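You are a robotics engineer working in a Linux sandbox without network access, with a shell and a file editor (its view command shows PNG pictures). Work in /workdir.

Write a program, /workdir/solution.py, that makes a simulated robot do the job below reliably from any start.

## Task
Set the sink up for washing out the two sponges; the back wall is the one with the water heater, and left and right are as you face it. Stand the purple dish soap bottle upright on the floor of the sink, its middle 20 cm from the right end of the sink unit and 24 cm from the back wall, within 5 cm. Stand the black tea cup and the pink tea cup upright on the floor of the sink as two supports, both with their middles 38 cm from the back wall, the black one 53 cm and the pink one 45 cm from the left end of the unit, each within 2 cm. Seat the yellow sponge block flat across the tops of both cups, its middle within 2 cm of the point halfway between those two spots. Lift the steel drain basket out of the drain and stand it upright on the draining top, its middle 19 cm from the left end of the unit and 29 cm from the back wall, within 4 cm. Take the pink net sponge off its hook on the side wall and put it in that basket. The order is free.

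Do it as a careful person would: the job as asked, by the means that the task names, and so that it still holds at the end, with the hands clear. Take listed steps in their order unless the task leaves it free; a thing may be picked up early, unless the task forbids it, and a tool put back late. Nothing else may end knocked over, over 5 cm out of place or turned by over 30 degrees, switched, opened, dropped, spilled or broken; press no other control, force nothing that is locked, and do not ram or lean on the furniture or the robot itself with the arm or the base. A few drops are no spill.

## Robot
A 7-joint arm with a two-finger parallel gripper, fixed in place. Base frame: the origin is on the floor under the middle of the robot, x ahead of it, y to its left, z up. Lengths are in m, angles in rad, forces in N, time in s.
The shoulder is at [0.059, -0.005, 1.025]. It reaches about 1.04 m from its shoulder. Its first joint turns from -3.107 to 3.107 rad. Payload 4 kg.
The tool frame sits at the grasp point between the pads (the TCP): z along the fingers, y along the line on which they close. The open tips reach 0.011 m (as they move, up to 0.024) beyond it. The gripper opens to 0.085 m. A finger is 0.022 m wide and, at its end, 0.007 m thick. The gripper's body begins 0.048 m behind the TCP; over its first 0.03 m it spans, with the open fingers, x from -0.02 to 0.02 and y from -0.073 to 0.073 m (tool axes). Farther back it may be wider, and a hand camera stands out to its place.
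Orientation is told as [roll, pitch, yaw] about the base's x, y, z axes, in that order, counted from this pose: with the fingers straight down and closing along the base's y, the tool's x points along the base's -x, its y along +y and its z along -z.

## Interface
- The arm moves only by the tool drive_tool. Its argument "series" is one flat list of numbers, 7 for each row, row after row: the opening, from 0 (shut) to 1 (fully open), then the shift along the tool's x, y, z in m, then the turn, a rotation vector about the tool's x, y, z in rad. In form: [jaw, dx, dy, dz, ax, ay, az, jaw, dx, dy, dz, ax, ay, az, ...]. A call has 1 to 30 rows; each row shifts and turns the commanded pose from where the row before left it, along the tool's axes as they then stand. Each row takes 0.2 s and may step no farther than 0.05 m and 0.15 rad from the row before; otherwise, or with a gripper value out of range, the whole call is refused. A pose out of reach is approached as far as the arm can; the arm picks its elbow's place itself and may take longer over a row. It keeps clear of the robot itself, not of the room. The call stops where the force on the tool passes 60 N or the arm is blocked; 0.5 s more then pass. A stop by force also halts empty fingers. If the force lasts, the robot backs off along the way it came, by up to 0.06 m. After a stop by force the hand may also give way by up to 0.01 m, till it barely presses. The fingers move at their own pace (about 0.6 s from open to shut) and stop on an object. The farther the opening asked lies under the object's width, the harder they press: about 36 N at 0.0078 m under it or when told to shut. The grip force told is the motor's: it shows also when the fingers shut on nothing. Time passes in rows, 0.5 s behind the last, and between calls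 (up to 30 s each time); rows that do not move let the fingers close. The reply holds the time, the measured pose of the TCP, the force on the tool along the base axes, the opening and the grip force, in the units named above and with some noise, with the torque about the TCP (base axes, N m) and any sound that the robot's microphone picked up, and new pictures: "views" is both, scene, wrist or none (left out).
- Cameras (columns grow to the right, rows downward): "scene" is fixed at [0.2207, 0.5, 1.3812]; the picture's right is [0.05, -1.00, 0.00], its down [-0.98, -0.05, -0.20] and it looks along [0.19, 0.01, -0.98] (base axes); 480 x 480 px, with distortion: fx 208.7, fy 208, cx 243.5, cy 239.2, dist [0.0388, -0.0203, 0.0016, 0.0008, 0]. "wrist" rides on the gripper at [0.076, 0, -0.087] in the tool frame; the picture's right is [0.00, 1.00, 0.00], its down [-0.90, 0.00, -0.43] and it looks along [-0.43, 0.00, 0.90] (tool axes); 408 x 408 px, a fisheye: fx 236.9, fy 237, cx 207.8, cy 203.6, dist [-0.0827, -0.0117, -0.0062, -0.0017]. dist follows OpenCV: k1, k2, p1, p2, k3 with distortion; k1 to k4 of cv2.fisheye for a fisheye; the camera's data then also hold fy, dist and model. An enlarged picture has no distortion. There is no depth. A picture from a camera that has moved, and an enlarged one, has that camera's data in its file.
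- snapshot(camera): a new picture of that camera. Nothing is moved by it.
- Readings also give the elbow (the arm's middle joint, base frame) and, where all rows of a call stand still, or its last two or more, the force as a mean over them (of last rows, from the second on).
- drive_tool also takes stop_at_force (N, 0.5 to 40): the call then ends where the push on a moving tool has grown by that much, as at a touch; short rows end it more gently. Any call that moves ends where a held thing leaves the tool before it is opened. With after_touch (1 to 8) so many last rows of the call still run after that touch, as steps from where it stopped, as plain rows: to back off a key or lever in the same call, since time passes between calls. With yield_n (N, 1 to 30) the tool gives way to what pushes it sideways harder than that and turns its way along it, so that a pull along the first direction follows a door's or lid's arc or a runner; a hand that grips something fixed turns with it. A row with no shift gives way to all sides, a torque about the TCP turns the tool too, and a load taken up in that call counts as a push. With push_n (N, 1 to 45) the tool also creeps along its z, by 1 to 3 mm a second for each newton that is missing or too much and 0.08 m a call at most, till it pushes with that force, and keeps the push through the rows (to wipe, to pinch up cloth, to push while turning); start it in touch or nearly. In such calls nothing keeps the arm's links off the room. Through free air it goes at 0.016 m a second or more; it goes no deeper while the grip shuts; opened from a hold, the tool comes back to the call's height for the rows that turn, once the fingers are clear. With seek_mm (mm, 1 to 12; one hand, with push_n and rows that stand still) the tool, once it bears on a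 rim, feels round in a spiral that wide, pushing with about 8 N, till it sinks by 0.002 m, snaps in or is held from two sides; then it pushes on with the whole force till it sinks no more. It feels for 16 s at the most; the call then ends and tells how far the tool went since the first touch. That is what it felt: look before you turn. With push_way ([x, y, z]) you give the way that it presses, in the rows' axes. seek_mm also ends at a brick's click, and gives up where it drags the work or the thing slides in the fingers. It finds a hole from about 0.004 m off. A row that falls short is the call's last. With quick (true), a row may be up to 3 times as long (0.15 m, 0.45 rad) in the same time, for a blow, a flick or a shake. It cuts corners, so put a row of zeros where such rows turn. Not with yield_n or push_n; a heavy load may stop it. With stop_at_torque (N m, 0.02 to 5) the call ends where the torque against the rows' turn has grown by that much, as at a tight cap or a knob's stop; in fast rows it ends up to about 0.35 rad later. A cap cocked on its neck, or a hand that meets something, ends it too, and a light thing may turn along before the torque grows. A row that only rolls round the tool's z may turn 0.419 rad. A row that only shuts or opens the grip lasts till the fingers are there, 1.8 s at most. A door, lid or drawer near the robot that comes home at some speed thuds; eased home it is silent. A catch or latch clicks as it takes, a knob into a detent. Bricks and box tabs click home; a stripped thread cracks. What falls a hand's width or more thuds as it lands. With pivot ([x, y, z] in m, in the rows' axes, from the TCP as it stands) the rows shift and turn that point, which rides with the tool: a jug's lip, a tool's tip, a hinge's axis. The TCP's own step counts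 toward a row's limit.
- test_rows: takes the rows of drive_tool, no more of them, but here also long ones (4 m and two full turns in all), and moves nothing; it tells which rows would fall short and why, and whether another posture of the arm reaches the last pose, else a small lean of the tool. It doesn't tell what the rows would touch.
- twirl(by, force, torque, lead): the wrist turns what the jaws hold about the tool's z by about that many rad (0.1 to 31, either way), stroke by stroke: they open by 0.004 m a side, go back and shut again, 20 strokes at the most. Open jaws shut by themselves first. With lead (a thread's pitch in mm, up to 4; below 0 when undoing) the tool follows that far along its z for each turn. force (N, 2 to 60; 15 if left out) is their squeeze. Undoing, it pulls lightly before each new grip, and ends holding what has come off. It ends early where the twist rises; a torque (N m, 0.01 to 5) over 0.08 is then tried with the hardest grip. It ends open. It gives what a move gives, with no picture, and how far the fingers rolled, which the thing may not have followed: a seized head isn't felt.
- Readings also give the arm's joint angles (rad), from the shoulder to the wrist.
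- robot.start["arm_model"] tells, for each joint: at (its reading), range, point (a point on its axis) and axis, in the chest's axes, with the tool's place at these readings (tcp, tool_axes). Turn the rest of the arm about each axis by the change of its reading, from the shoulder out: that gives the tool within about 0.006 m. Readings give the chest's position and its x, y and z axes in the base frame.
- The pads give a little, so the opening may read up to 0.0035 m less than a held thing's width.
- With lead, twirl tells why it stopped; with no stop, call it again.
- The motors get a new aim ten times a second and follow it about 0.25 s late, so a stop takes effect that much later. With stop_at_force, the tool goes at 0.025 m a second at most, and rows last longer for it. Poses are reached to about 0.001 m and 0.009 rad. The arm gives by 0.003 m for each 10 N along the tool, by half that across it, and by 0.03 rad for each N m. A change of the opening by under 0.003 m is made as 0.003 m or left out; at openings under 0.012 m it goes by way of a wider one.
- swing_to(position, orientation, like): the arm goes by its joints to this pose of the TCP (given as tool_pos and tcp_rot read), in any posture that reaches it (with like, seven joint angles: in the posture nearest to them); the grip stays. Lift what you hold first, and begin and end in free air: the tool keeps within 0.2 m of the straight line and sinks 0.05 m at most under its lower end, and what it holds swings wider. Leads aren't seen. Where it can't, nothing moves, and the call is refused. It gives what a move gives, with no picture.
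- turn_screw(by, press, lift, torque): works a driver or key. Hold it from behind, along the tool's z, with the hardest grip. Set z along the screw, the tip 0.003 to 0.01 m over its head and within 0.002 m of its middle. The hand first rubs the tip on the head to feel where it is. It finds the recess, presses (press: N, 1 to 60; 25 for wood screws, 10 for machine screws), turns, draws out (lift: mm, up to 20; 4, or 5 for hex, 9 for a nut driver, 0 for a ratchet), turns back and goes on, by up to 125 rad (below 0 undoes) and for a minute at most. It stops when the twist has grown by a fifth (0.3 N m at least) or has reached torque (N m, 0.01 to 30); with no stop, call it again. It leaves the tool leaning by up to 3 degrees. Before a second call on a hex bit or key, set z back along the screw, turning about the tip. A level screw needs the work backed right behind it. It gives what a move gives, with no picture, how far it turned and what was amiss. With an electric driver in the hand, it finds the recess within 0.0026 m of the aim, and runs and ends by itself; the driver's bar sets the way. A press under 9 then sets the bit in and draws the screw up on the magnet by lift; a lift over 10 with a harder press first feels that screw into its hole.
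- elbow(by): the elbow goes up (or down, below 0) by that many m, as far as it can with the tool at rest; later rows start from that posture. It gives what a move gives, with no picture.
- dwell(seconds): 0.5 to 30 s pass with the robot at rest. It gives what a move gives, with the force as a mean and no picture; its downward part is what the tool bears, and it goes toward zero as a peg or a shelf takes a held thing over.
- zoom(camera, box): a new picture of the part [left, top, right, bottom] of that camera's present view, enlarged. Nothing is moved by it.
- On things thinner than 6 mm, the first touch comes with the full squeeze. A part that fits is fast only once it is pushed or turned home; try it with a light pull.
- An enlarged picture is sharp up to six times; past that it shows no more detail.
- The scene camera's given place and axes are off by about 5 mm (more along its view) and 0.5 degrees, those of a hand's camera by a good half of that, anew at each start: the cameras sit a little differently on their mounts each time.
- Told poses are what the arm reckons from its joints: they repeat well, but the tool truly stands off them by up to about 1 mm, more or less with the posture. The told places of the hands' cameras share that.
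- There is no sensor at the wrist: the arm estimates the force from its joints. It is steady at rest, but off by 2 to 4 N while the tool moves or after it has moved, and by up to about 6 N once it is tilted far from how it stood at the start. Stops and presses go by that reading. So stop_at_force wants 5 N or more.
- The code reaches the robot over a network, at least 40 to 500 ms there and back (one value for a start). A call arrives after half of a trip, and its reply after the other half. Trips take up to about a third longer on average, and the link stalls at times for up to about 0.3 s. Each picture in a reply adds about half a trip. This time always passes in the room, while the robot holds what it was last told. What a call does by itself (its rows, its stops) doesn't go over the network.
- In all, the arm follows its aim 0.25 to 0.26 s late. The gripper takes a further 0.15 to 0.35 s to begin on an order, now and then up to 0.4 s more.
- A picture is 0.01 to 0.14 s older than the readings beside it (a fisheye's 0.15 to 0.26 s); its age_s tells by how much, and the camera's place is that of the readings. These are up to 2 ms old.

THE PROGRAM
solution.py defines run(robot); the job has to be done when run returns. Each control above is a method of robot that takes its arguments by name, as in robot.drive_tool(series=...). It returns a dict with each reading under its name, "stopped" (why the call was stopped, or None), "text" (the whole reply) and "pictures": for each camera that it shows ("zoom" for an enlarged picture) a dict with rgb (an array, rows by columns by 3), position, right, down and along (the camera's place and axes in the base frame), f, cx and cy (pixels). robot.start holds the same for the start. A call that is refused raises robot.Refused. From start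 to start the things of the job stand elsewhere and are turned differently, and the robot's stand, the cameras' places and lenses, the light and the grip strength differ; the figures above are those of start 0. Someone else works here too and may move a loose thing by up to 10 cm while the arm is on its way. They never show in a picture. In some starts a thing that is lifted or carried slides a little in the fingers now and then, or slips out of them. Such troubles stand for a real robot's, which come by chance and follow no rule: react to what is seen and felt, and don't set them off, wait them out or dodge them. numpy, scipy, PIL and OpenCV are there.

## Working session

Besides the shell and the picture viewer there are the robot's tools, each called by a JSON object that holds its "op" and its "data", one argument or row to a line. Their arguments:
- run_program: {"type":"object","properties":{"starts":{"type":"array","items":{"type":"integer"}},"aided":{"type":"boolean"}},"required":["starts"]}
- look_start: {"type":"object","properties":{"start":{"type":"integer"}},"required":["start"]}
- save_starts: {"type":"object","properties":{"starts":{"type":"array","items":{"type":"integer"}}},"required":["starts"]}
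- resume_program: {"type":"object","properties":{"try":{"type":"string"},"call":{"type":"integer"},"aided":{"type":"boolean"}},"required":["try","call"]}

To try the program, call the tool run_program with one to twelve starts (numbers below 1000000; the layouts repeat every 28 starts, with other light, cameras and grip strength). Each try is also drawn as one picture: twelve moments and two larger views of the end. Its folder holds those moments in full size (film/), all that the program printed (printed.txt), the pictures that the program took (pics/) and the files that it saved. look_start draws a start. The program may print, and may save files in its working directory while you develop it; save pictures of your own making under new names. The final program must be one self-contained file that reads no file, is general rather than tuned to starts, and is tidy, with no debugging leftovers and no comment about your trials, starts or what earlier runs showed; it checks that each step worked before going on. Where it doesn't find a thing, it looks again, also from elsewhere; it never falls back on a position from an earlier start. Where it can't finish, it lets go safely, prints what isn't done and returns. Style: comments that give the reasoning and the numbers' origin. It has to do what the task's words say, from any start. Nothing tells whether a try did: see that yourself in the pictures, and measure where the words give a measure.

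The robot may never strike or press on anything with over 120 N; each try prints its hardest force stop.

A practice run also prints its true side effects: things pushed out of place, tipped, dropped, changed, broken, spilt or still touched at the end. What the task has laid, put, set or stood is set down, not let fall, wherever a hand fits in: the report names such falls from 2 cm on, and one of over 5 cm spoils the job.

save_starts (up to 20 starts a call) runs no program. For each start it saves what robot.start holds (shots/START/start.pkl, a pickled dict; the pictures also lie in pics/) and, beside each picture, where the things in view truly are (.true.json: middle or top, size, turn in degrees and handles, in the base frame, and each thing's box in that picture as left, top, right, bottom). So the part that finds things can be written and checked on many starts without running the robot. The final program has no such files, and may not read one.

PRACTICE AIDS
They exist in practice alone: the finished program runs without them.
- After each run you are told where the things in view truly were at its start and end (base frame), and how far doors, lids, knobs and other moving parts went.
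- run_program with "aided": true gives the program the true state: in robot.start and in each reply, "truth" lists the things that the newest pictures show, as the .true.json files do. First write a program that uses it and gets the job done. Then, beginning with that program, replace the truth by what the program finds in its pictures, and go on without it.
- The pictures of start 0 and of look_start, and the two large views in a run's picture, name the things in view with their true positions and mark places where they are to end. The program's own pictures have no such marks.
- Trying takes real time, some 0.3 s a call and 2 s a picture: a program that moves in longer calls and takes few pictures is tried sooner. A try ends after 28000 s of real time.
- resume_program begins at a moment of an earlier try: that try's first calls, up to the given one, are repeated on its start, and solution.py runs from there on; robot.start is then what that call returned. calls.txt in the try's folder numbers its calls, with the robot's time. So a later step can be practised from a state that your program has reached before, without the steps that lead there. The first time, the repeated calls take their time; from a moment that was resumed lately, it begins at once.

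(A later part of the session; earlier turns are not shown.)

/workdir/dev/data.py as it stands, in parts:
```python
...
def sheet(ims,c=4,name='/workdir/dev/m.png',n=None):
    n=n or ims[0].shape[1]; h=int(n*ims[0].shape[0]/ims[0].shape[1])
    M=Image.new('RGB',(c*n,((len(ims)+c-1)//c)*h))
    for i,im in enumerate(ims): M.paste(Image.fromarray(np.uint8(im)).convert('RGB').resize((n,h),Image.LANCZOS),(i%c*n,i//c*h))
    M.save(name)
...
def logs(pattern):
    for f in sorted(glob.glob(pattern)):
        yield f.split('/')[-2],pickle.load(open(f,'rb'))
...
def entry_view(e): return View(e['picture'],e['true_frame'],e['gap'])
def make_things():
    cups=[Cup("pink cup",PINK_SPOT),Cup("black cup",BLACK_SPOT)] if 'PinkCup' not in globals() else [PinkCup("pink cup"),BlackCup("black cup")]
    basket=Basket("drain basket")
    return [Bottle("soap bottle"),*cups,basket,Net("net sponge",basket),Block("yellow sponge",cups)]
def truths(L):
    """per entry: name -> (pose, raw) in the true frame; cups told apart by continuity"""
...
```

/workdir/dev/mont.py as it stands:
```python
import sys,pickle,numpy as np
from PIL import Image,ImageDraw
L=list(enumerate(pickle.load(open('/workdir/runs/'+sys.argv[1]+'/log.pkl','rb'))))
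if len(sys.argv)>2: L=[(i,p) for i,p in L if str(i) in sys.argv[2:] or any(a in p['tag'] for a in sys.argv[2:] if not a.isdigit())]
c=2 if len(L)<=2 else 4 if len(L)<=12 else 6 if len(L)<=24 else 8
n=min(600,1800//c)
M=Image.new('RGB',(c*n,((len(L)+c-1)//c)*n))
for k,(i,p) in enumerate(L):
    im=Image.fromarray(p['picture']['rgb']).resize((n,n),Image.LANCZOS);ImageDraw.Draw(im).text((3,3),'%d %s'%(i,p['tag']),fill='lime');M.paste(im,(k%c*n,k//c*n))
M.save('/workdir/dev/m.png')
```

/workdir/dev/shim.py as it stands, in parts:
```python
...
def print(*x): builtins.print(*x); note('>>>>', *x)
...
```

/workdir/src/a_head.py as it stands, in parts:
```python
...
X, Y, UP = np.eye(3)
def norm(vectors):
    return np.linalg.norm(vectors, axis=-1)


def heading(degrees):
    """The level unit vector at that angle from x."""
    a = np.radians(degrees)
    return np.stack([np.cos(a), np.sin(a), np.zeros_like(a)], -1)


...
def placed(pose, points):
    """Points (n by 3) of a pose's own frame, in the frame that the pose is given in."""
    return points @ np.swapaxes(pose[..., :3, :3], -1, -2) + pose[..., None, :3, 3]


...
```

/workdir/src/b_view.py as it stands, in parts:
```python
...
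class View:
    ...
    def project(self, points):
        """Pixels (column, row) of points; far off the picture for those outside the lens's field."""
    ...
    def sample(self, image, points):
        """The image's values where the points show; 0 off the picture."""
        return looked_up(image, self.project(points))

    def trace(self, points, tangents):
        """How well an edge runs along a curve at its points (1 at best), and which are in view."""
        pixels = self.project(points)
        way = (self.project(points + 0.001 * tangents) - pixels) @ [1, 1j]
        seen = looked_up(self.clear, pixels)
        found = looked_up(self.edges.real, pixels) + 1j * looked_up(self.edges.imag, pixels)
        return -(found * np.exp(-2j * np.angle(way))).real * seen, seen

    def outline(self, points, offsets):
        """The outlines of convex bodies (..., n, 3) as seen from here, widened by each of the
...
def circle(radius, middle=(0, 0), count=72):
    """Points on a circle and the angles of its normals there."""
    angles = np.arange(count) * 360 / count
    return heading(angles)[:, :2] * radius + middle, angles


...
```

{"op": "run_program", "data": {
  "starts": [20,21,22,23,24,25],
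  "aided": true
}}

```text
start 20: the program ran to its end; ended at 293 s after 135 calls; force stops 0; side effects: none; picture: runs/013_start20/film.png
truly, at the start (base frame, m): dish soap bottle middle [0.106, 0.779, 0.894], turned 80.0 degrees; sink bowl top [0.485, 0.35, 0.64], turned -45.0 degrees; tea cup middle [0.003, 0.694, 0.839], turned -90.0 degrees; tea cup middle [0.125, 0.583, 0.839], turned -43.0 degrees; kitchen sponge middle [0.516, 0.205, 0.655]; drain basket middle [0.52, 0.382, 0.588], turned -25.0 degrees; draining top top [0.127, 0.651, 0.8], turned -45.0 degrees; heater outlet lever middle [0.513, 0.409, 0.94], turned to 0.0 degrees (shut 0.0, open 70.0); cold tap spout middle [0.675, 0.415, 0.922], turned to 0.0 degrees (shut 0.0, open 100.0); heater outlet hose middle [0.483, 0.523, 0.988], turned to 0.0 degrees (shut 0.0, open 40.0)
truly, at the end (base frame, m): dish soap bottle middle [0.643, 0.29, 0.734], turned 60.0 degrees; sink bowl top [0.485, 0.35, 0.64], turned -45.0 degrees; tea cup middle [0.361, 0.375, 0.679], turned -91.0 degrees; tea cup middle [0.304, 0.431, 0.679], turned -43.0 degrees; kitchen sponge middle [0.332, 0.402, 0.733]; drain basket middle [0.183, 0.681, 0.838], turned 15.0 degrees; draining top top [0.127, 0.651, 0.8], turned -45.0 degrees; net sponge middle [0.193, 0.645, 0.876], turned 105.0 degrees; heater outlet lever middle [0.513, 0.409, 0.94], turned to 0.0 degrees (shut 0.0, open 70.0); heater outlet hose middle [0.483, 0.523, 0.988], turned to 0.0 degrees (shut 0.0, open 40.0); heater ignition button middle [0.451, 0.593, 1.093], slid to -0.0 (shut 0.0, open 0.005); heater temperature dial middle [0.462, 0.604, 1.093], turned to 100.0 degrees (shut 0.0, open 200.0); heater water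 valve middle [0.655, 0.54, 1.049], turned to 180.0 degrees (shut 0.0, open 180.0)
truly, parts that move: heater outlet lever turns from 0 (shut) to 70 (open) degrees: 0 at the start, 0 to 0 on the way, 0 at the end; cold tap spout turns from 0 (shut) to 100 (open) degrees: 0 at the start, 0 to 0 on the way, 0 at the end; heater outlet hose turns from 0 (shut) to 40 (open) degrees: 0 at the start, 0 to 0 on the way, 0 at the end; heater ignition button slides from 0 (shut) to 5 (open) mm: -0 at the start, -0 to -0 on the way, -0 at the end; heater temperature dial turns from 0 (shut) to 200 (open) degrees: 100 at the start, 100 to 100 on the way, 100 at the end; heater battery drawer slides from 0 (shut) to 85 (open) mm: 0 at the start, 0 to 0 on the way, 0 at the end; spare gas cock turns from 0 (shut) to 90 (open) degrees: 0 at the start, 0 to 0 on the way, 0 at the end; heater gas cock turns from 0 (shut) to 90 (open) degrees: 90 at the start, 90 to 90 on the way, 90 at the end

start 21: the program ran to its end; ended at 260 s after 133 calls; force stops 0; side effects: none; picture: runs/013_start21/film.png
truly, at the start (base frame, m): dish soap bottle middle [0.121, 0.711, 0.894], turned -159.0 degrees; sink bowl top [0.52, 0.314, 0.64], turned -45.0 degrees; tea cup middle [0.071, 0.608, 0.839], turned -45.0 degrees; tea cup middle [0.219, 0.505, 0.839], turned 5.0 degrees; kitchen sponge middle [0.551, 0.17, 0.655]; drain basket middle [0.556, 0.346, 0.588], turned -25.0 degrees; draining top top [0.163, 0.615, 0.8], turned -45.0 degrees; net sponge middle [0.698, 0.03, 1.163], turned -40.0 degrees; heater ignition button middle [0.487, 0.557, 1.093], slid to -0.0 (shut 0.0, open 0.005); heater temperature dial middle [0.497, 0.568, 1.093], turned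 to 100.0 degrees (shut 0.0, open 200.0); heater outlet hose middle [0.518, 0.488, 0.988], turned to 0.0 degrees (shut 0.0, open 40.0); heater outlet lever middle [0.549, 0.373, 0.94], turned to 0.0 degrees (shut 0.0, open 70.0); heater battery drawer middle [0.427, 0.745, 1.076], slid to 0.0 (shut 0.0, open 0.085)
truly, at the end (base frame, m): dish soap bottle middle [0.676, 0.255, 0.734], turned 150.0 degrees; sink bowl top [0.52, 0.314, 0.64], turned -45.0 degrees; tea cup middle [0.395, 0.339, 0.679], turned -41.0 degrees; tea cup middle [0.339, 0.395, 0.679], turned 2.0 degrees; kitchen sponge middle [0.367, 0.366, 0.733]; drain basket middle [0.218, 0.645, 0.838], turned 16.0 degrees; draining top top [0.163, 0.615, 0.8], turned -45.0 degrees; net sponge middle [0.228, 0.609, 0.876], turned 107.0 degrees; heater outlet lever middle [0.549, 0.373, 0.94], turned to 0.0 degrees (shut 0.0, open 70.0); heater outlet hose middle [0.518, 0.488, 0.988], turned to 0.0 degrees (shut 0.0, open 40.0); heater ignition button middle [0.487, 0.557, 1.093], slid to -0.0 (shut 0.0, open 0.005); heater temperature dial middle [0.497, 0.568, 1.093], turned to 100.0 degrees (shut 0.0, open 200.0); heater water valve middle [0.69, 0.505, 1.049], turned to 180.0 degrees (shut 0.0, open 180.0)
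truly, parts that move: heater ignition button slides from 0 (shut) to 5 (open) mm: -0 at the start, -0 to -0 on the way, -0 at the end; heater temperature dial turns from 0 (shut) to 200 (open) degrees: 100 at the start, 100 to 100 on the way, 100 at the end; heater outlet hose turns from 0 (shut) to 40 (open) degrees: 0 at the start, 0 to 0 on the way, 0 at the end; heater outlet lever turns from 0 (shut) to 70 (open) degrees: 0 at the start, 0 to 0 on the way, 0 at the end; heater battery drawer slides from 0 (shut) to 85 (open) mm: 0 at the start, 0 to 0 on the way, 0 at the end; spare gas cock turns from 0 (shut) to 90 (open) degrees: 0 at the start, 0 to 0 on the way, 0 at the end; heater gas cock turns from 0 (shut) to 90 (open) degrees: 90 at the start, 90 to 90 on the way, 90 at the end; heater capacity slider slides from 0 (shut) to 32 (open) mm: 32 at the start, 32 to 32 on the way, 32 at the end

start 22: the program ran to its end; ended at 309 s after 136 calls; force stops 0; side effects: none; picture: runs/013_start22/film.png
truly, at the start (base frame, m): dish soap bottle middle [0.179, 0.651, 0.894], turned -100.0 degrees; sink bowl top [0.52, 0.314, 0.64], turned -45.0 degrees; tea cup middle [0.088, 0.575, 0.839], turned -171.0 degrees; tea cup middle [0.177, 0.53, 0.839], turned -45.0 degrees; kitchen sponge middle [0.551, 0.17, 0.655]; drain basket middle [0.556, 0.347, 0.588], turned -25.0 degrees; draining top top [0.162, 0.615, 0.8], turned -45.0 degrees
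truly, at the end (base frame, m): dish soap bottle middle [0.678, 0.254, 0.734], turned -120.0 degrees; sink bowl top [0.52, 0.314, 0.64], turned -45.0 degrees; tea cup middle [0.396, 0.338, 0.679], turned -172.0 degrees; tea cup middle [0.341, 0.395, 0.679], turned -43.0 degrees; kitchen sponge middle [0.368, 0.366, 0.733]; drain basket middle [0.219, 0.643, 0.838], turned 15.0 degrees; draining top top [0.162, 0.615, 0.8], turned -45.0 degrees; net sponge middle [0.231, 0.608, 0.876], turned 108.0 degrees; heater outlet lever middle [0.549, 0.374, 0.94], turned to 0.0 degrees (shut 0.0, open 70.0); heater outlet hose middle [0.518, 0.488, 0.988], turned to 0.0 degrees (shut 0.0, open 40.0); heater ignition button middle [0.486, 0.557, 1.093], slid to -0.0 (shut 0.0, open 0.005); heater temperature dial middle [0.497, 0.568, 1.093], turned to 100.0 degrees (shut 0.0, open 200.0); heater capacity slider middle [0.494, 0.612, 1.018], slid to 0.032 (shut 0.0, open 0.032); heater water valve middle [0.69, 0.505, 1.049], turned to 180.0 degrees (shut 0.0, open 180.0)
truly, parts that move: heater outlet lever turns from 0 (shut) to 70 (open) degrees: 0 at the start, 0 to 0 on the way, 0 at the end; heater outlet hose turns from 0 (shut) to 40 (open) degrees: 0 at the start, 0 to 0 on the way, 0 at the end; heater ignition button slides from 0 (shut) to 5 (open) mm: -0 at the start, -0 to -0 on the way, -0 at the end; heater temperature dial turns from 0 (shut) to 200 (open) degrees: 100 at the start, 100 to 100 on the way, 100 at the end; heater capacity slider slides from 0 (shut) to 32 (open) mm: 32 at the start, 32 to 32 on the way, 32 at the end; spare gas cock turns from 0 (shut) to 90 (open) degrees: 0 at the start, 0 to 0 on the way, 0 at the end; heater gas cock turns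 from 0 (shut) to 90 (open) degrees: 90 at the start, 90 to 90 on the way, 90 at the end; heater battery drawer slides from 0 (shut) to 85 (open) mm: 0 at the start, 0 to 0 on the way, 0 at the end

start 23: the program ran to its end; ended at 142 s after 76 calls; force stops 0; side effects: none; picture: runs/013_start23/film.png
truly, at the start (base frame, m): dish soap bottle middle [0.16, 0.721, 0.894], turned -165.0 degrees; sink bowl top [0.485, 0.349, 0.64], turned -45.0 degrees; tea cup middle [0.062, 0.639, 0.839], turned 117.0 degrees; tea cup middle [0.141, 0.566, 0.839], turned -45.0 degrees; kitchen sponge middle [0.516, 0.205, 0.655]; drain basket middle [0.52, 0.382, 0.588], turned -25.0 degrees; draining top top [0.127, 0.651, 0.8], turned -45.0 degrees; net sponge middle [0.662, 0.066, 1.163], turned -40.0 degrees; heater outlet lever middle [0.513, 0.409, 0.94], turned to 0.0 degrees (shut 0.0, open 70.0); heater outlet hose middle [0.483, 0.523, 0.988], turned to 0.0 degrees (shut 0.0, open 40.0); heater ignition button middle [0.451, 0.593, 1.093], slid to -0.0 (shut 0.0, open 0.005); heater temperature dial middle [0.462, 0.603, 1.093], turned to 100.0 degrees (shut 0.0, open 200.0); cold tap spout middle [0.676, 0.415, 0.922], turned to 0.0 degrees (shut 0.0, open 100.0); heater battery drawer middle [0.392, 0.781, 1.076], slid to 0.0 (shut 0.0, open 0.085)
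truly, at the end (base frame, m): dish soap bottle middle [0.644, 0.29, 0.734], turned 151.0 degrees; sink bowl top [0.485, 0.349, 0.64], turned -45.0 degrees; tea cup middle [0.361, 0.373, 0.679], turned 113.0 degrees; tea cup middle [0.304, 0.429, 0.679], turned -43.0 degrees; kitchen sponge middle [0.516, 0.205, 0.655]; drain basket middle [0.524, 0.385, 0.588], turned -24.0 degrees; draining top top [0.127, 0.651, 0.8], turned -45.0 degrees; net sponge middle [0.662, 0.066, 1.163], turned -40.0 degrees; heater outlet lever middle [0.513, 0.409, 0.94], turned to 0.0 degrees (shut 0.0, open 70.0); cold tap spout middle [0.676, 0.415, 0.922], turned to 0.0 degrees (shut 0.0, open 100.0); heater outlet hose middle [0.483, 0.523, 0.988], turned to 0.0 degrees (shut 0.0, open 40.0); cold tap handle middle [0.693, 0.502, 1.042], turned to 0.0 degrees (shut 0.0, open 150.0)
truly, parts that move: heater outlet lever turns from 0 (shut) to 70 (open) degrees: 0 at the start, 0 to 0 on the way, 0 at the end; heater outlet hose turns from 0 (shut) to 40 (open) degrees: 0 at the start, 0 to 0 on the way, 0 at the end; heater ignition button slides from 0 (shut) to 5 (open) mm: -0 at the start, -0 to -0 on the way, -0 at the end; heater temperature dial turns from 0 (shut) to 200 (open) degrees: 100 at the start, 100 to 100 on the way, 100 at the end; cold tap spout turns from 0 (shut) to 100 (open) degrees: 0 at the start, 0 to 0 on the way, 0 at the end; heater battery drawer slides from 0 (shut) to 85 (open) mm: 0 at the start, 0 to 0 on the way, 0 at the end; spare gas cock turns from 0 (shut) to 90 (open) degrees: 0 at the start, 0 to 0 on the way, 0 at the end; heater capacity slider slides from 0 (shut) to 32 (open) mm: 32 at the start, 32 to 32 on the way, 32 at the end
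drain basket: slipped out

start 24: the program ran to its end; ended at 280 s after 135 calls; force stops 0; side effects: none; picture: runs/013_start24/film.png
truly, at the start (base frame, m): dish soap bottle middle [0.206, 0.59, 0.894], turned -87.0 degrees; sink bowl top [0.556, 0.279, 0.64], turned -45.0 degrees; tea cup middle [0.062, 0.59, 0.839], turned 127.0 degrees; tea cup middle [0.216, 0.465, 0.839], turned 146.0 degrees; kitchen sponge middle [0.587, 0.135, 0.655]; drain basket middle [0.591, 0.311, 0.588], turned -25.0 degrees; net sponge middle [0.733, -0.005, 1.163], turned -40.0 degrees; heater outlet lever middle [0.584, 0.338, 0.94], turned to 0.0 degrees (shut 0.0, open 70.0); cold tap spout middle [0.746, 0.344, 0.922], turned to 0.0 degrees (shut 0.0, open 100.0); heater outlet hose middle [0.553, 0.453, 0.988], turned to 0.0 degrees (shut 0.0, open 40.0); cold tap handle middle [0.764, 0.432, 1.042], turned to 0.0 degrees (shut 0.0, open 150.0)
truly, at the end (base frame, m): dish soap bottle middle [0.714, 0.219, 0.734], turned -120.0 degrees; sink bowl top [0.556, 0.279, 0.64], turned -45.0 degrees; tea cup middle [0.431, 0.303, 0.679], turned 128.0 degrees; tea cup middle [0.375, 0.361, 0.679], turned 146.0 degrees; kitchen sponge middle [0.403, 0.332, 0.733]; drain basket middle [0.253, 0.61, 0.838], turned 15.0 degrees; draining top top [0.198, 0.58, 0.8], turned -45.0 degrees; net sponge middle [0.247, 0.63, 0.877], turned 107.0 degrees; heater outlet lever middle [0.584, 0.338, 0.94], turned to 0.0 degrees (shut 0.0, open 70.0); heater outlet hose middle [0.553, 0.453, 0.988], turned to 0.0 degrees (shut 0.0, open 40.0); heater ignition button middle [0.522, 0.522, 1.093], slid to -0.0 (shut 0.0, open 0.005); heater temperature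 dial middle [0.532, 0.533, 1.093], turned to 100.0 degrees (shut 0.0, open 200.0); heater water valve middle [0.725, 0.47, 1.049], turned to 180.0 degrees (shut 0.0, open 180.0)
truly, parts that move: heater outlet lever turns from 0 (shut) to 70 (open) degrees: 0 at the start, 0 to 0 on the way, 0 at the end; cold tap spout turns from 0 (shut) to 100 (open) degrees: 0 at the start, 0 to 0 on the way, 0 at the end; heater outlet hose turns from 0 (shut) to 40 (open) degrees: 0 at the start, 0 to 0 on the way, 0 at the end; cold tap handle turns from 0 (shut) to 150 (open) degrees: 0 at the start, 0 to 0 on the way, 0 at the end; heater ignition button slides from 0 (shut) to 5 (open) mm: -0 at the start, -0 to -0 on the way, -0 at the end; heater temperature dial turns from 0 (shut) to 200 (open) degrees: 100 at the start, 100 to 100 on the way, 100 at the end; heater battery drawer slides from 0 (shut) to 85 (open) mm: 0 at the start, 0 to 0 on the way, 0 at the end; spare gas cock turns from 0 (shut) to 90 (open) degrees: 0 at the start, 0 to 0 on the way, 0 at the end

start 25: the program ran to its end; ended at 279 s after 131 calls; force stops 0; side effects: none; picture: runs/013_start25/film.png
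truly, at the start (base frame, m): dish soap bottle middle [0.215, 0.661, 0.894], turned 90.0 degrees; sink bowl top [0.556, 0.35, 0.64], turned -45.0 degrees; tea cup middle [0.106, 0.644, 0.839], turned -45.0 degrees; tea cup middle [0.249, 0.542, 0.839], turned -39.0 degrees; kitchen sponge middle [0.587, 0.205, 0.655]; drain basket middle [0.591, 0.382, 0.588], turned -25.0 degrees; draining top top [0.198, 0.651, 0.8], turned -45.0 degrees; net sponge middle [0.733, 0.066, 1.163], turned -40.0 degrees; heater outlet lever middle [0.584, 0.409, 0.94], turned to 0.0 degrees (shut 0.0, open 70.0)
truly, at the end (base frame, m): dish soap bottle middle [0.714, 0.291, 0.734], turned 60.0 degrees; sink bowl top [0.556, 0.35, 0.64], turned -45.0 degrees; tea cup middle [0.43, 0.375, 0.679], turned -44.0 degrees; tea cup middle [0.374, 0.431, 0.679], turned -39.0 degrees; kitchen sponge middle [0.403, 0.401, 0.733]; drain basket middle [0.254, 0.68, 0.838], turned 14.0 degrees; draining top top [0.198, 0.651, 0.8], turned -45.0 degrees; net sponge middle [0.259, 0.646, 0.876], turned 105.0 degrees; heater outlet lever middle [0.584, 0.409, 0.94], turned to 0.0 degrees (shut 0.0, open 70.0); heater outlet hose middle [0.553, 0.523, 0.988], turned to 0.0 degrees (shut 0.0, open 40.0); heater ignition button middle [0.522, 0.593, 1.093], slid to -0.0 (shut 0.0, open 0.005); heater temperature dial middle [0.532, 0.604, 1.093], turned to 100.0 degrees (shut 0.0, open 200.0); heater capacity slider middle [0.529, 0.647, 1.018], slid to 0.032 (shut 0.0, open 0.032); heater water valve middle [0.725, 0.541, 1.049], turned to 180.0 degrees (shut 0.0, open 180.0)
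truly, parts that move: heater outlet lever turns from 0 (shut) to 70 (open) degrees: 0 at the start, 0 to 0 on the way, 0 at the end; heater outlet hose turns from 0 (shut) to 40 (open) degrees: 0 at the start, 0 to 0 on the way, 0 at the end; heater ignition button slides from 0 (shut) to 5 (open) mm: -0 at the start, -0 to -0 on the way, -0 at the end; heater temperature dial turns from 0 (shut) to 200 (open) degrees: 100 at the start, 100 to 100 on the way, 100 at the end; heater capacity slider slides from 0 (shut) to 32 (open) mm: 32 at the start, 32 to 32 on the way, 32 at the end; heater battery drawer slides from 0 (shut) to 85 (open) mm: 0 at the start, 0 to 0 on the way, 0 at the end; spare gas cock turns from 0 (shut) to 90 (open) degrees: 0 at the start, 0 to 0 on the way, 0 at the end; heater gas cock turns from 0 (shut) to 90 (open) degrees: 90 at the start, 90 to 90 on the way, 90 at the end
```

```bash
cd /workdir && python dev/troubles.py 013; tail -12 runs/013_start23/out.txt | cut -c1-200; grep -h "ARM NEAR" runs/013*/out.txt | sort | head -5; grep -c elbow runs/013*/calls.txt; python dev/mont.py 013_start21 survey net
```

```text
013_start20
013_start21
013_start22
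    8 carry:soap bottle slid [ -0.  -0. -10.] tilt 3
    18 close_in:black cup tea cup moved 0.070 to [-0.552 -0.153  0.839] tilt 0
013_start23
013_start24
013_start25
  #71 drive_tool t=138 [ 0.002  0.046  0.631 20.286 -0.235 21.314] gap 0.0035 36.1 F [-2.   0.1  1. ] q [ 0.7  1.1  0.2  1.6 -1.4  0.3  0.3] 
  #72 look 27 pick:drain basket
      held truth: centre-tcp [-0.0001  0.0031 -0.043 ] tilt 0 yaw -25.0 [0.549, 0.626]
lift drain basket
  #73 drive_tool t=140 [ 0.002  0.046  0.68  20.422 -0.117 21.314] gap 0.0 31.6 F [-2.8 -0.4  0.6] q [ 0.8  1.   0.3  1.7 -1.3  0.4  0.1] stopped in row 6: the held thing left the tool; the commanded 
  #74 look 28 lift:drain basket
      held truth: centre-tcp [-0.0001  0.0073 -0.0924] tilt 0 yaw -24.0 [0.549, 0.626]
  #75 dwell t=142 [ 0.002  0.046  0.68  20.307 -0.117 21.314] gap 0.0 31.7 F [-3.1 -1.   0.9] q [ 0.8  1.   0.3  1.7 -1.3  0.4  0.1] 
  #76 look 29 lift:drain basket
      held truth: centre-tcp [-0.0001  0.0073 -0.0924] tilt 0 yaw -24.0 [0.549, 0.626]
>>>> drain basket: slipped out
cpu 8.212693452
runs/013_start20/calls.txt:8
runs/013_start21/calls.txt:8
runs/013_start22/calls.txt:7
runs/013_start23/calls.txt:3
runs/013_start24/calls.txt:9
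runs/013_start25/calls.txt:7
```

View /workdir/dev/m.png

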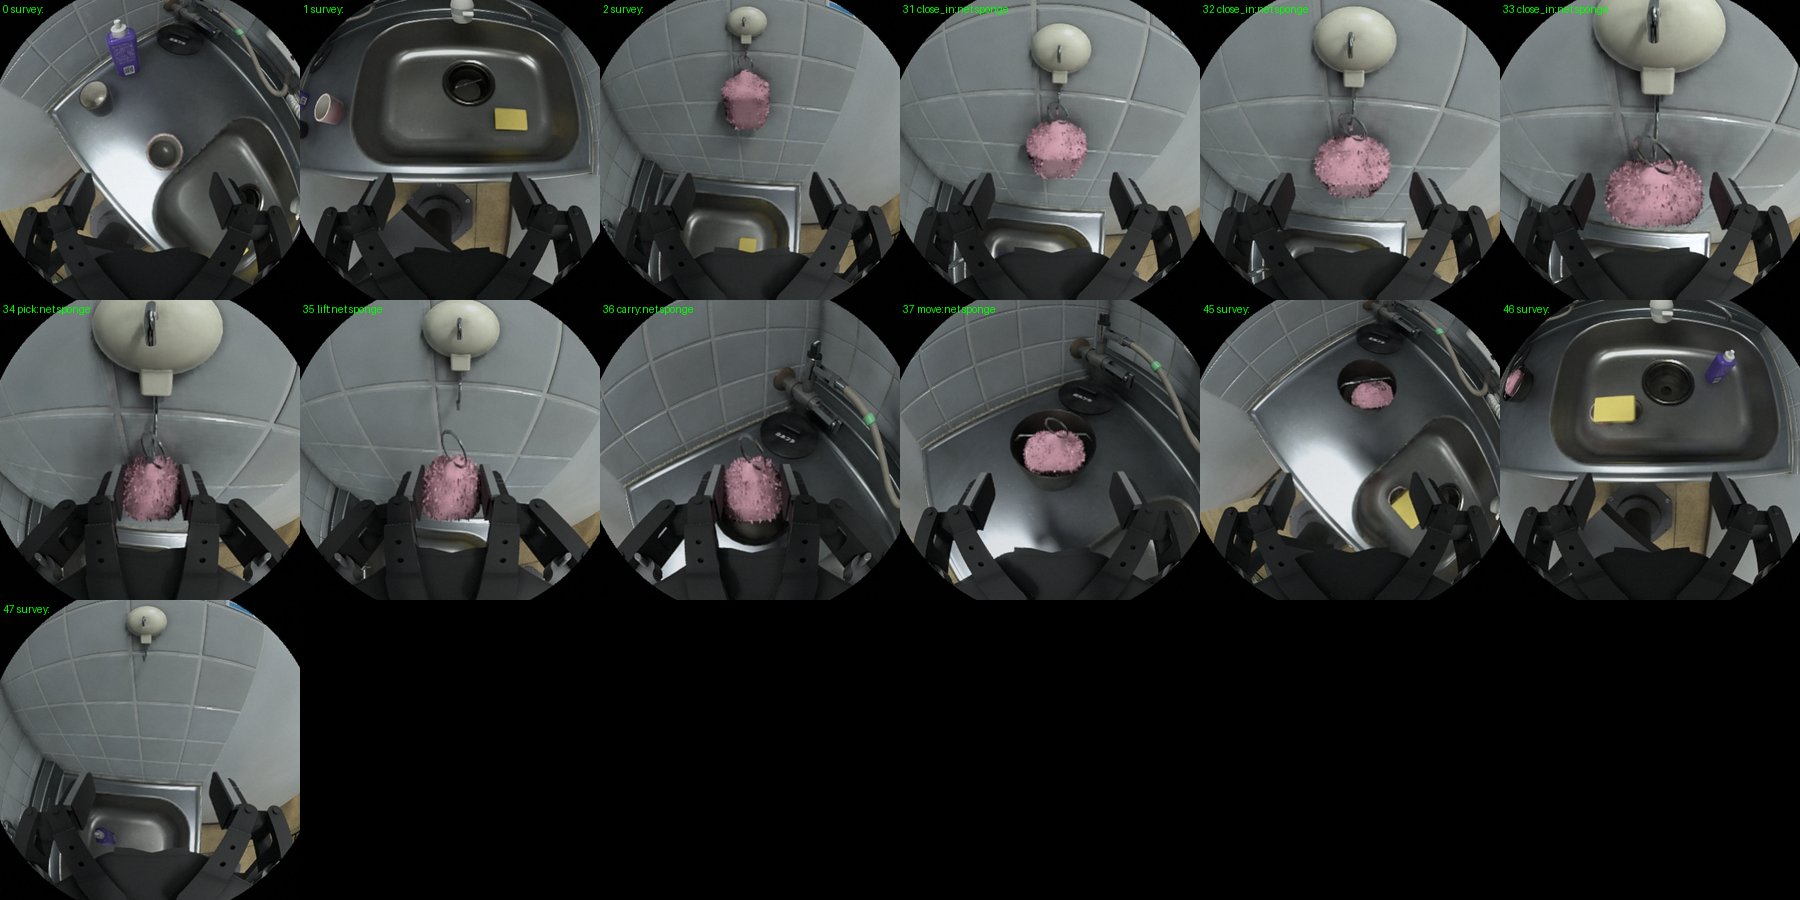

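```bash
cd /workdir && cat > dev/t_prof.py <<'E'
exec(open('/workdir/dev/data.py').read())
from collections import defaultdict
R=np.arange(.022,.0401,.001); ang=heading(np.arange(48)*7.5); tang=heading(np.arange(48)*7.5+90)
D=defaultdict(list)
for name,L in list(logs('/workdir/runs/011*/log.pkl'))[:6]+list(logs('/workdir/runs/013*/log.pkl')):
    T=truths(L)
    for i,(e,t) in enumerate(zip(L,T)):
        if not ('cup' in e['tag'] or i<2): continue
        v=entry_view(e)
        for n in('pink cup','black cup'):
            if n not in t or t[n][1].get('tilt',0)>3: continue
            P=t[n][0]; c=P[:3,3]+.078*UP; d=norm(c-v.position)
            pts=c+R[:,None,None]*ang
            tr,seen=v.trace(pts,np.broadcast_to(tang,pts.shape))
            if seen.mean()<.5: continue
            w=seen/seen.sum(-1,keepdims=True)
            f=[tr.sum(-1)/seen.sum(-1)]+[(v.sample(im,pts)*w).sum(-1) for im in(v.light,v.red)]
            D[n,'close' if d<.12 else 'mid' if d<.22 else 'far','top' if c[2]>.8 else 'bowl'].append(f)
np.set_printoptions(precision=2,linewidth=200)
print('r',(R*1000).round())
for k in sorted(D):
    a=np.array(D[k]); print(k,len(a))
    print(' trace',np.round(a[:,0].mean(0)*100).astype(int))
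    print(' light',np.round((a[:,1]-a[:,1,:1]).mean(0)*100).astype(int), 'abs',a[:,1,0].mean().round(2))
    print(' red  ',np.round((a[:,2]).mean(0)*100).astype(int))
E
python dev/t_prof.py
```

```text
r [22. 23. 24. 25. 26. 27. 28. 29. 30. 31. 32. 33. 34. 35. 36. 37. 38. 39. 40.]
('black cup', 'close', 'top') 18
 trace [21 23 26 30 34 38 38 43 45 46 54 58 49 39 34 13  2 -3 -3]
 light [ 0  0 -1 -4 -1  3  7  7  5  2 -3 -5  1  8 17 25 27 27 28] abs -0.25
 red   [4 4 4 3 3 3 3 3 3 3 2 2 2 1 1 0 0 0 0]
('black cup', 'far', 'top') 24
 trace [ 5  9 15 24 35 45 52 58 62 63 61 55 47 38 29 22 18 13  9]
 light [  0   0   0   0  -2  -5 -10 -15 -20 -24 -29 -32 -35 -36 -37 -37 -37 -36 -35] abs 0.24
 red   [5 5 5 5 4 4 4 4 4 4 3 3 2 2 1 1 1 1 0]
('black cup', 'mid', 'bowl') 12
 trace [59 61 60 57 55 56 60 64 68 71 67 54 43 30 18  9  2 -1 -2]
 light [  0   8  14  18  18  14   7   0  -6 -12 -15 -15 -11  -6  -3   0   1   1   1] abs 0.37
 red   [ 1  1  1  1  1  1  1  1  1  1  0  0  0  0 -1 -1 -1 -1 -1]
('black cup', 'mid', 'top') 72
 trace [23 26 28 32 39 46 50 56 63 63 58 48 38 30 20 11  6  4  4]
 light [  0   3   6   7   6   3  -2  -5  -8 -10 -13 -15 -15 -13 -11  -9  -8  -7  -6] abs 0.09
 red   [5 5 5 5 5 5 5 4 4 4 3 3 2 2 1 1 0 0 0]
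('pink cup', 'close', 'top') 12
 trace [10 12 15 18 24 30 38 41 42 40 37 27 33 27 19  4 -4 -4 -3]
 light [ 0  3  6 10 14 19 25 32 39 49 56 59 59 59 57 54 55 58 59] abs -0.18
 red   [ 5  5  5  6  6  7  7  8  9 10 10  9  7  5  3  1  1  1  1]
('pink cup', 'far', 'bowl') 2
 trace [12 20 29 38 42 50 63 79 84 80 67 53 44 43 35 26 20 13 11]
 light [  0   4   9  17  25  30  32  31  26  20  15   9   3  -4 -12 -19 -24 -27 -29] abs 0.36
 red   [2 2 3 4 5 6 7 8 8 9 8 7 7 6 5 4 4 3 2]
('pink cup', 'far', 'top') 24
 trace [47 53 59 63 67 69 70 71 71 70 68 64 60 56 51 44 37 32 27]
 light [  0   4   8  13  18  23  27  30  32  32  29  25  20  13   7   1  -4  -8 -11] abs 0.21
 red   [4 5 5 6 6 7 7 8 8 8 8 7 7 6 5 5 4 3 3]
('pink cup', 'mid', 'bowl') 34
 trace [29 32 35 39 43 48 53 60 62 64 61 55 49 44 37 31 26 23 22]
 light [ 0  4  8 13 18 23 28 32 34 33 31 28 24 19 14 11  8  6  5] abs 0.39
 red   [1 1 2 2 3 4 5 5 6 6 6 5 4 3 2 1 0 0 0]
('pink cup', 'mid', 'top') 24
 trace [56 58 58 55 53 55 55 54 57 55 51 42 35 31 23 11  3  0 -1]
 light [ 0  7 13 19 23 27 31 36 39 41 41 40 37 33 29 26 25 25 25] abs 0.08
 red   [4 4 5 5 6 6 7 8 8 8 8 7 6 4 3 1 1 0 0]
```

```bash
cd /workdir && cat > dev/t_crop.py <<'E'
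exec(open('/workdir/dev/data.py').read())
import sys
ims=[]
for name,L in list(logs('/workdir/runs/013*/log.pkl'))+list(logs('/workdir/runs/011*/log.pkl'))[:3]:
    T=truths(L)
    for n in('pink cup','black cup'):
        idx=[0]+[i for i,e in enumerate(L) if e['tag']=='close_in:'+n][:1]+[i for i,e in enumerate(L) if e['tag']=='move:black cup']+[i for i,e in enumerate(L) if e['tag']=='carry:'+n][:1]
        for i in (idx+[0,0,0])[:4]:
            v=entry_view(L[i])
            if n not in T[i]: ims.append(np.zeros((200,200,3))); continue
            c=T[i][n][0][:3,3]+.06*UP; p=v.project(c[None])[0]; r=.055/norm(c-v.position)*237
            M=np.array([[r/100,0,p[0]-r],[0,r/100,p[1]-r]])
            im=cv2.warpAffine(L[i]['picture']['rgb'],M,(200,200),flags=cv2.INTER_CUBIC|cv2.WARP_INVERSE_MAP)
            ims.append(np.clip((im/255.)**.7*280,0,255))
sheet(ims,8,n=180)
E
python dev/t_crop.py
```

```text
(no output)
```

View /workdir/dev/m.png

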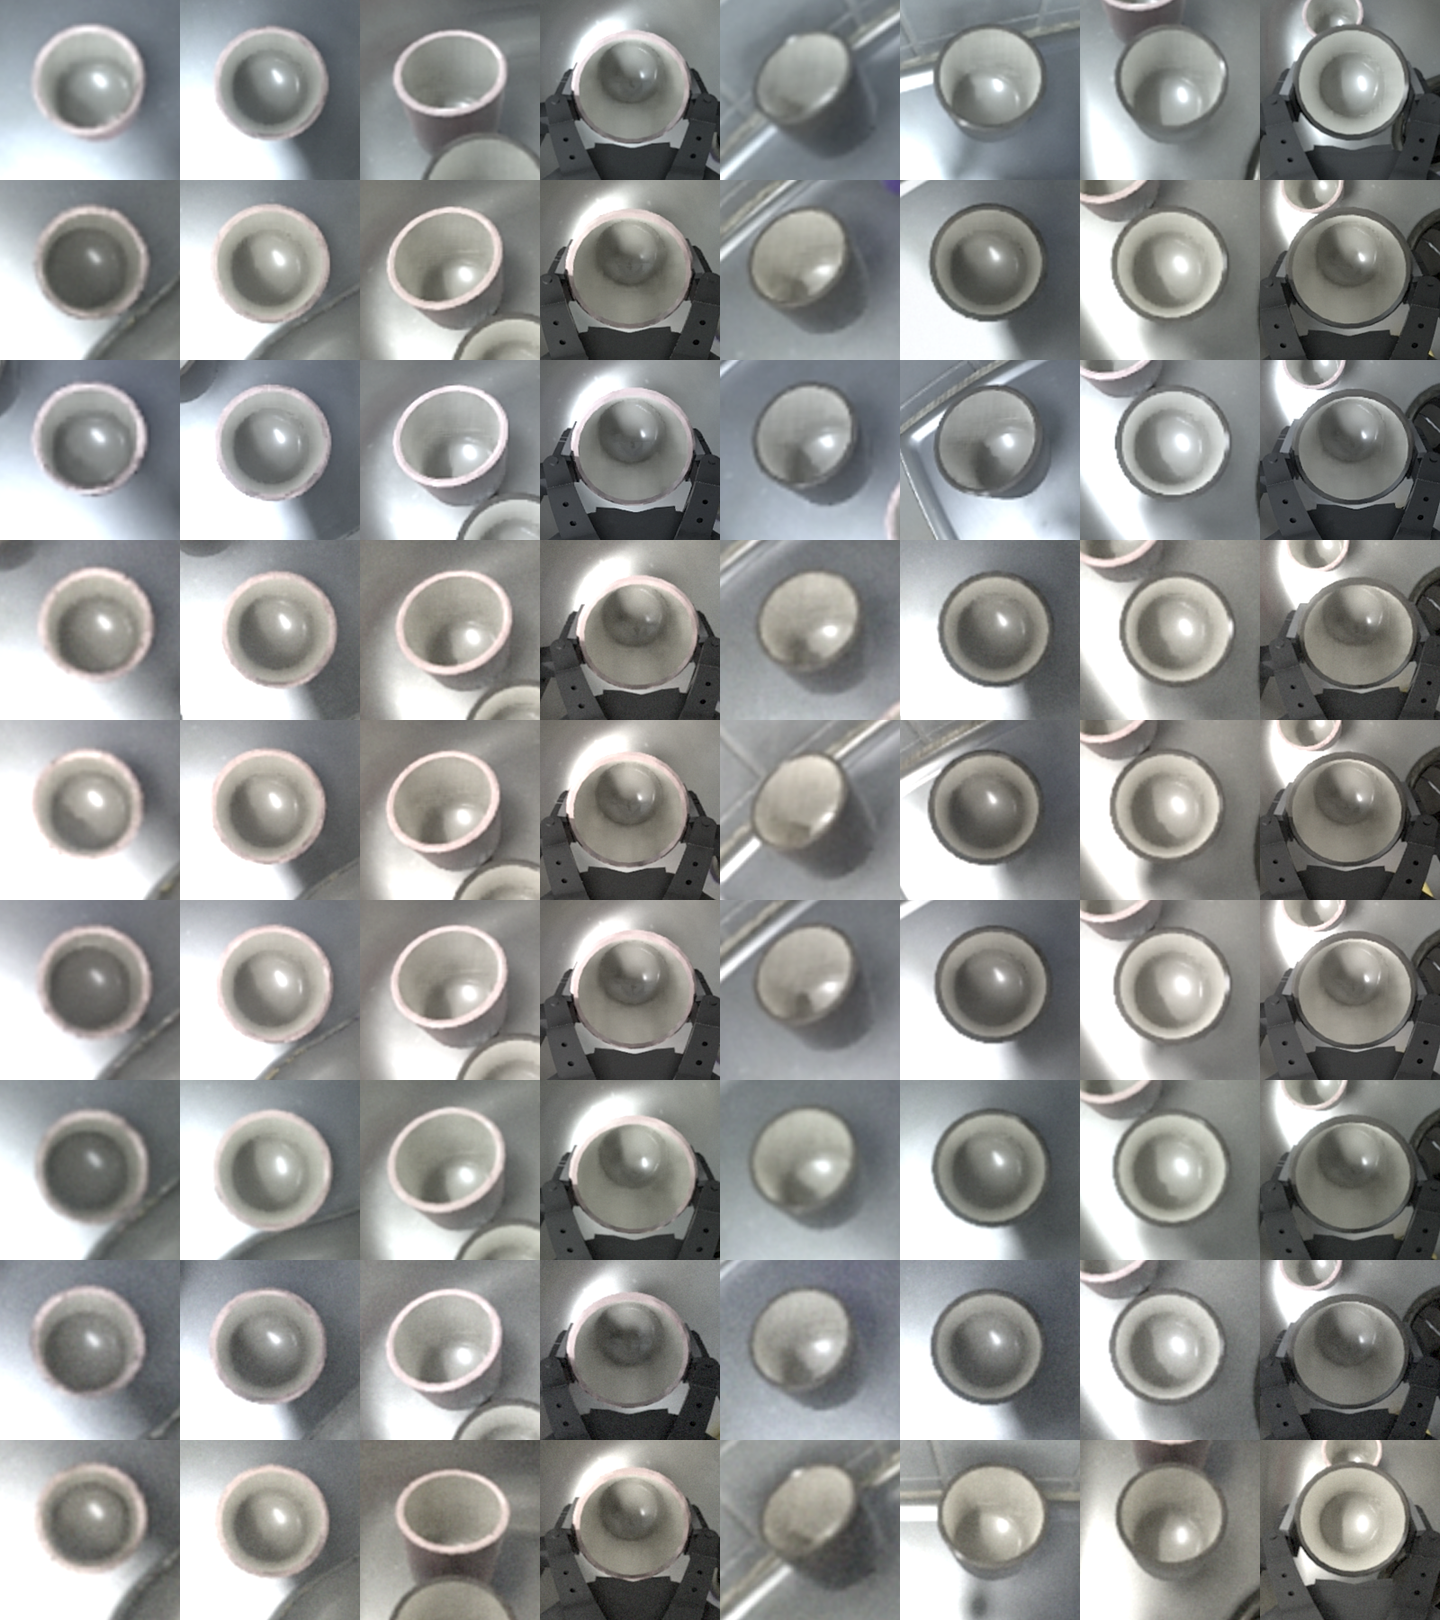

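```bash
cd /workdir && cat > dev/t_crop.py <<'E'
exec(open('/workdir/dev/data.py').read())
import sys
ims=[]
n='drain basket'
for name,L in list(logs('/workdir/runs/013*/log.pkl')):
    if name.endswith('23'): continue
    T=truths(L)
    f=lambda tag:[i for i,e in enumerate(L) if e['tag']==tag]
    idx=[1]+f('close_in:'+n)[:3]+f('move:'+n)+f('carry:net sponge')+f('move:net sponge')+f('survey:')[3:4]
    for i in (idx+[0,0,0])[:8]:
        v=entry_view(L[i])
        if n not in T[i]: ims.append(np.zeros((200,200,3))); continue
        P=T[i][n][0]; c=P[:3,3]+.06*UP; p=v.project(c[None])[0]; r=np.arctan(.1/norm(c-v.position))*237
        M=np.array([[r/110,0,p[0]-r],[0,r/110,p[1]-r]])
        im=cv2.warpAffine(L[i]['picture']['rgb'],M,(220,220),flags=cv2.INTER_CUBIC|cv2.WARP_INVERSE_MAP)
        im=np.uint8(np.clip((im/255.)**.5*280,0,255))
        q=(v.project(placed(P,np.vstack([heading(np.arange(12)*30)*.06+.07*UP,[[.046,0,.075],[-.046,0,.075],[0,0,.075]]])))-(p-r))*110/r
        for a in q: cv2.circle(im,tuple(np.int32(a.round())),1,(255,0,0),-1)
        ims.append(im)
sheet(ims,8,n=220)
E
python dev/t_crop.py
cat > dev/t_col2.py <<'E'
exec(open('/workdir/dev/data.py').read())
from collections import defaultdict
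D=defaultdict(list); TH=make_things()
for name,L in list(logs('/workdir/runs/013*/log.pkl'))+list(logs('/workdir/runs/011*/log.pkl')):
    for e,t in zip(L,truths(L)):
        v=entry_view(e)
        for th in TH:
            if th.name in t and isinstance(th,(Bottle,Net,Block)) and (th.name in e['tag'] or 'survey' in e['tag']):
                pts=th.points[:48] if isinstance(th,Bottle) else th.points
                o,_=v.outline(placed(t[th.name][0],pts),[-.008,.01]); s=v.sample(v.clear,o)>.99
                for k in(0,1):
                    if s[k].sum()>10: D[th.name,'in out'.split()[k]].append(np.stack([v.sample(im,o[k])[s[k]] for im in(v.red,v.blue,v.light)],1))
for k in sorted(D):
    a=np.vstack(D[k]); m=np.array([np.median(x,0) for x in D[k]])
    print(k,len(m)); 
    for j,c in enumerate(('red','blue','light')): print('   ',c,np.percentile(a[:,j],[2,10,50,90,98]).round(2),'medians',np.percentile(m[:,j],[0,10,90,100]).round(2))
E
python dev/t_col2.py
```

```text
('net sponge', 'in') 61
    red [0.01 0.04 0.29 0.32 0.34] medians [0.01 0.18 0.3  0.31]
    blue [-0.05 -0.    0.08  0.1   0.11] medians [0.02 0.05 0.08 0.09]
    light [-0.85 -0.51 -0.03  0.4   0.66] medians [-0.36 -0.12  0.18  0.31]
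('net sponge', 'out') 61
    red [-0.03 -0.01  0.    0.07  0.21] medians [-0.02 -0.    0.03  0.09]
    blue [-0.07 -0.02  0.    0.03  0.05] medians [-0.02 -0.01  0.02  0.04]
    light [-1.46 -0.94 -0.25  0.01  0.16] medians [-0.89 -0.57 -0.15  0.01]
('soap bottle', 'in') 153
    red [-0.01  0.01  0.11  0.18  0.2 ] medians [-0.01  0.02  0.15  0.19]
    blue [-0.03 -0.01  0.43  0.64  0.69] medians [-0.01  0.05  0.56  0.65]
    light [-0.86 -0.54 -0.07  0.6   1.06] medians [-0.72 -0.4   0.31  1.15]
('soap bottle', 'out') 155
    red [-0.05 -0.03 -0.    0.02  0.04] medians [-0.04 -0.02  0.01  0.03]
    blue [-0.04 -0.01  0.02  0.06  0.11] medians [-0.02 -0.    0.04  0.18]
    light [-0.7  -0.47 -0.05  0.88  1.23] medians [-0.62 -0.31  0.71  1.29]
('yellow sponge', 'in') 77
    red [0.06 0.07 0.08 0.1  0.11] medians [0.06 0.07 0.11 0.12]
    blue [-0.56 -0.54 -0.52 -0.48 -0.43] medians [-0.56 -0.55 -0.5  -0.18]
    light [-0.34  0.02  0.54  0.79  0.88] medians [-0.91  0.06  0.77  0.87]
('yellow sponge', 'out') 77
    red [-0.03 -0.02  0.    0.04  0.07] medians [-0.02 -0.01  0.04  0.08]
    blue [-0.21 -0.09 -0.01  0.03  0.06] medians [-0.33 -0.1   0.02  0.03]
    light [-0.69 -0.21  0.03  0.49  0.94] medians [-0.21 -0.13  0.2   0.34]
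```

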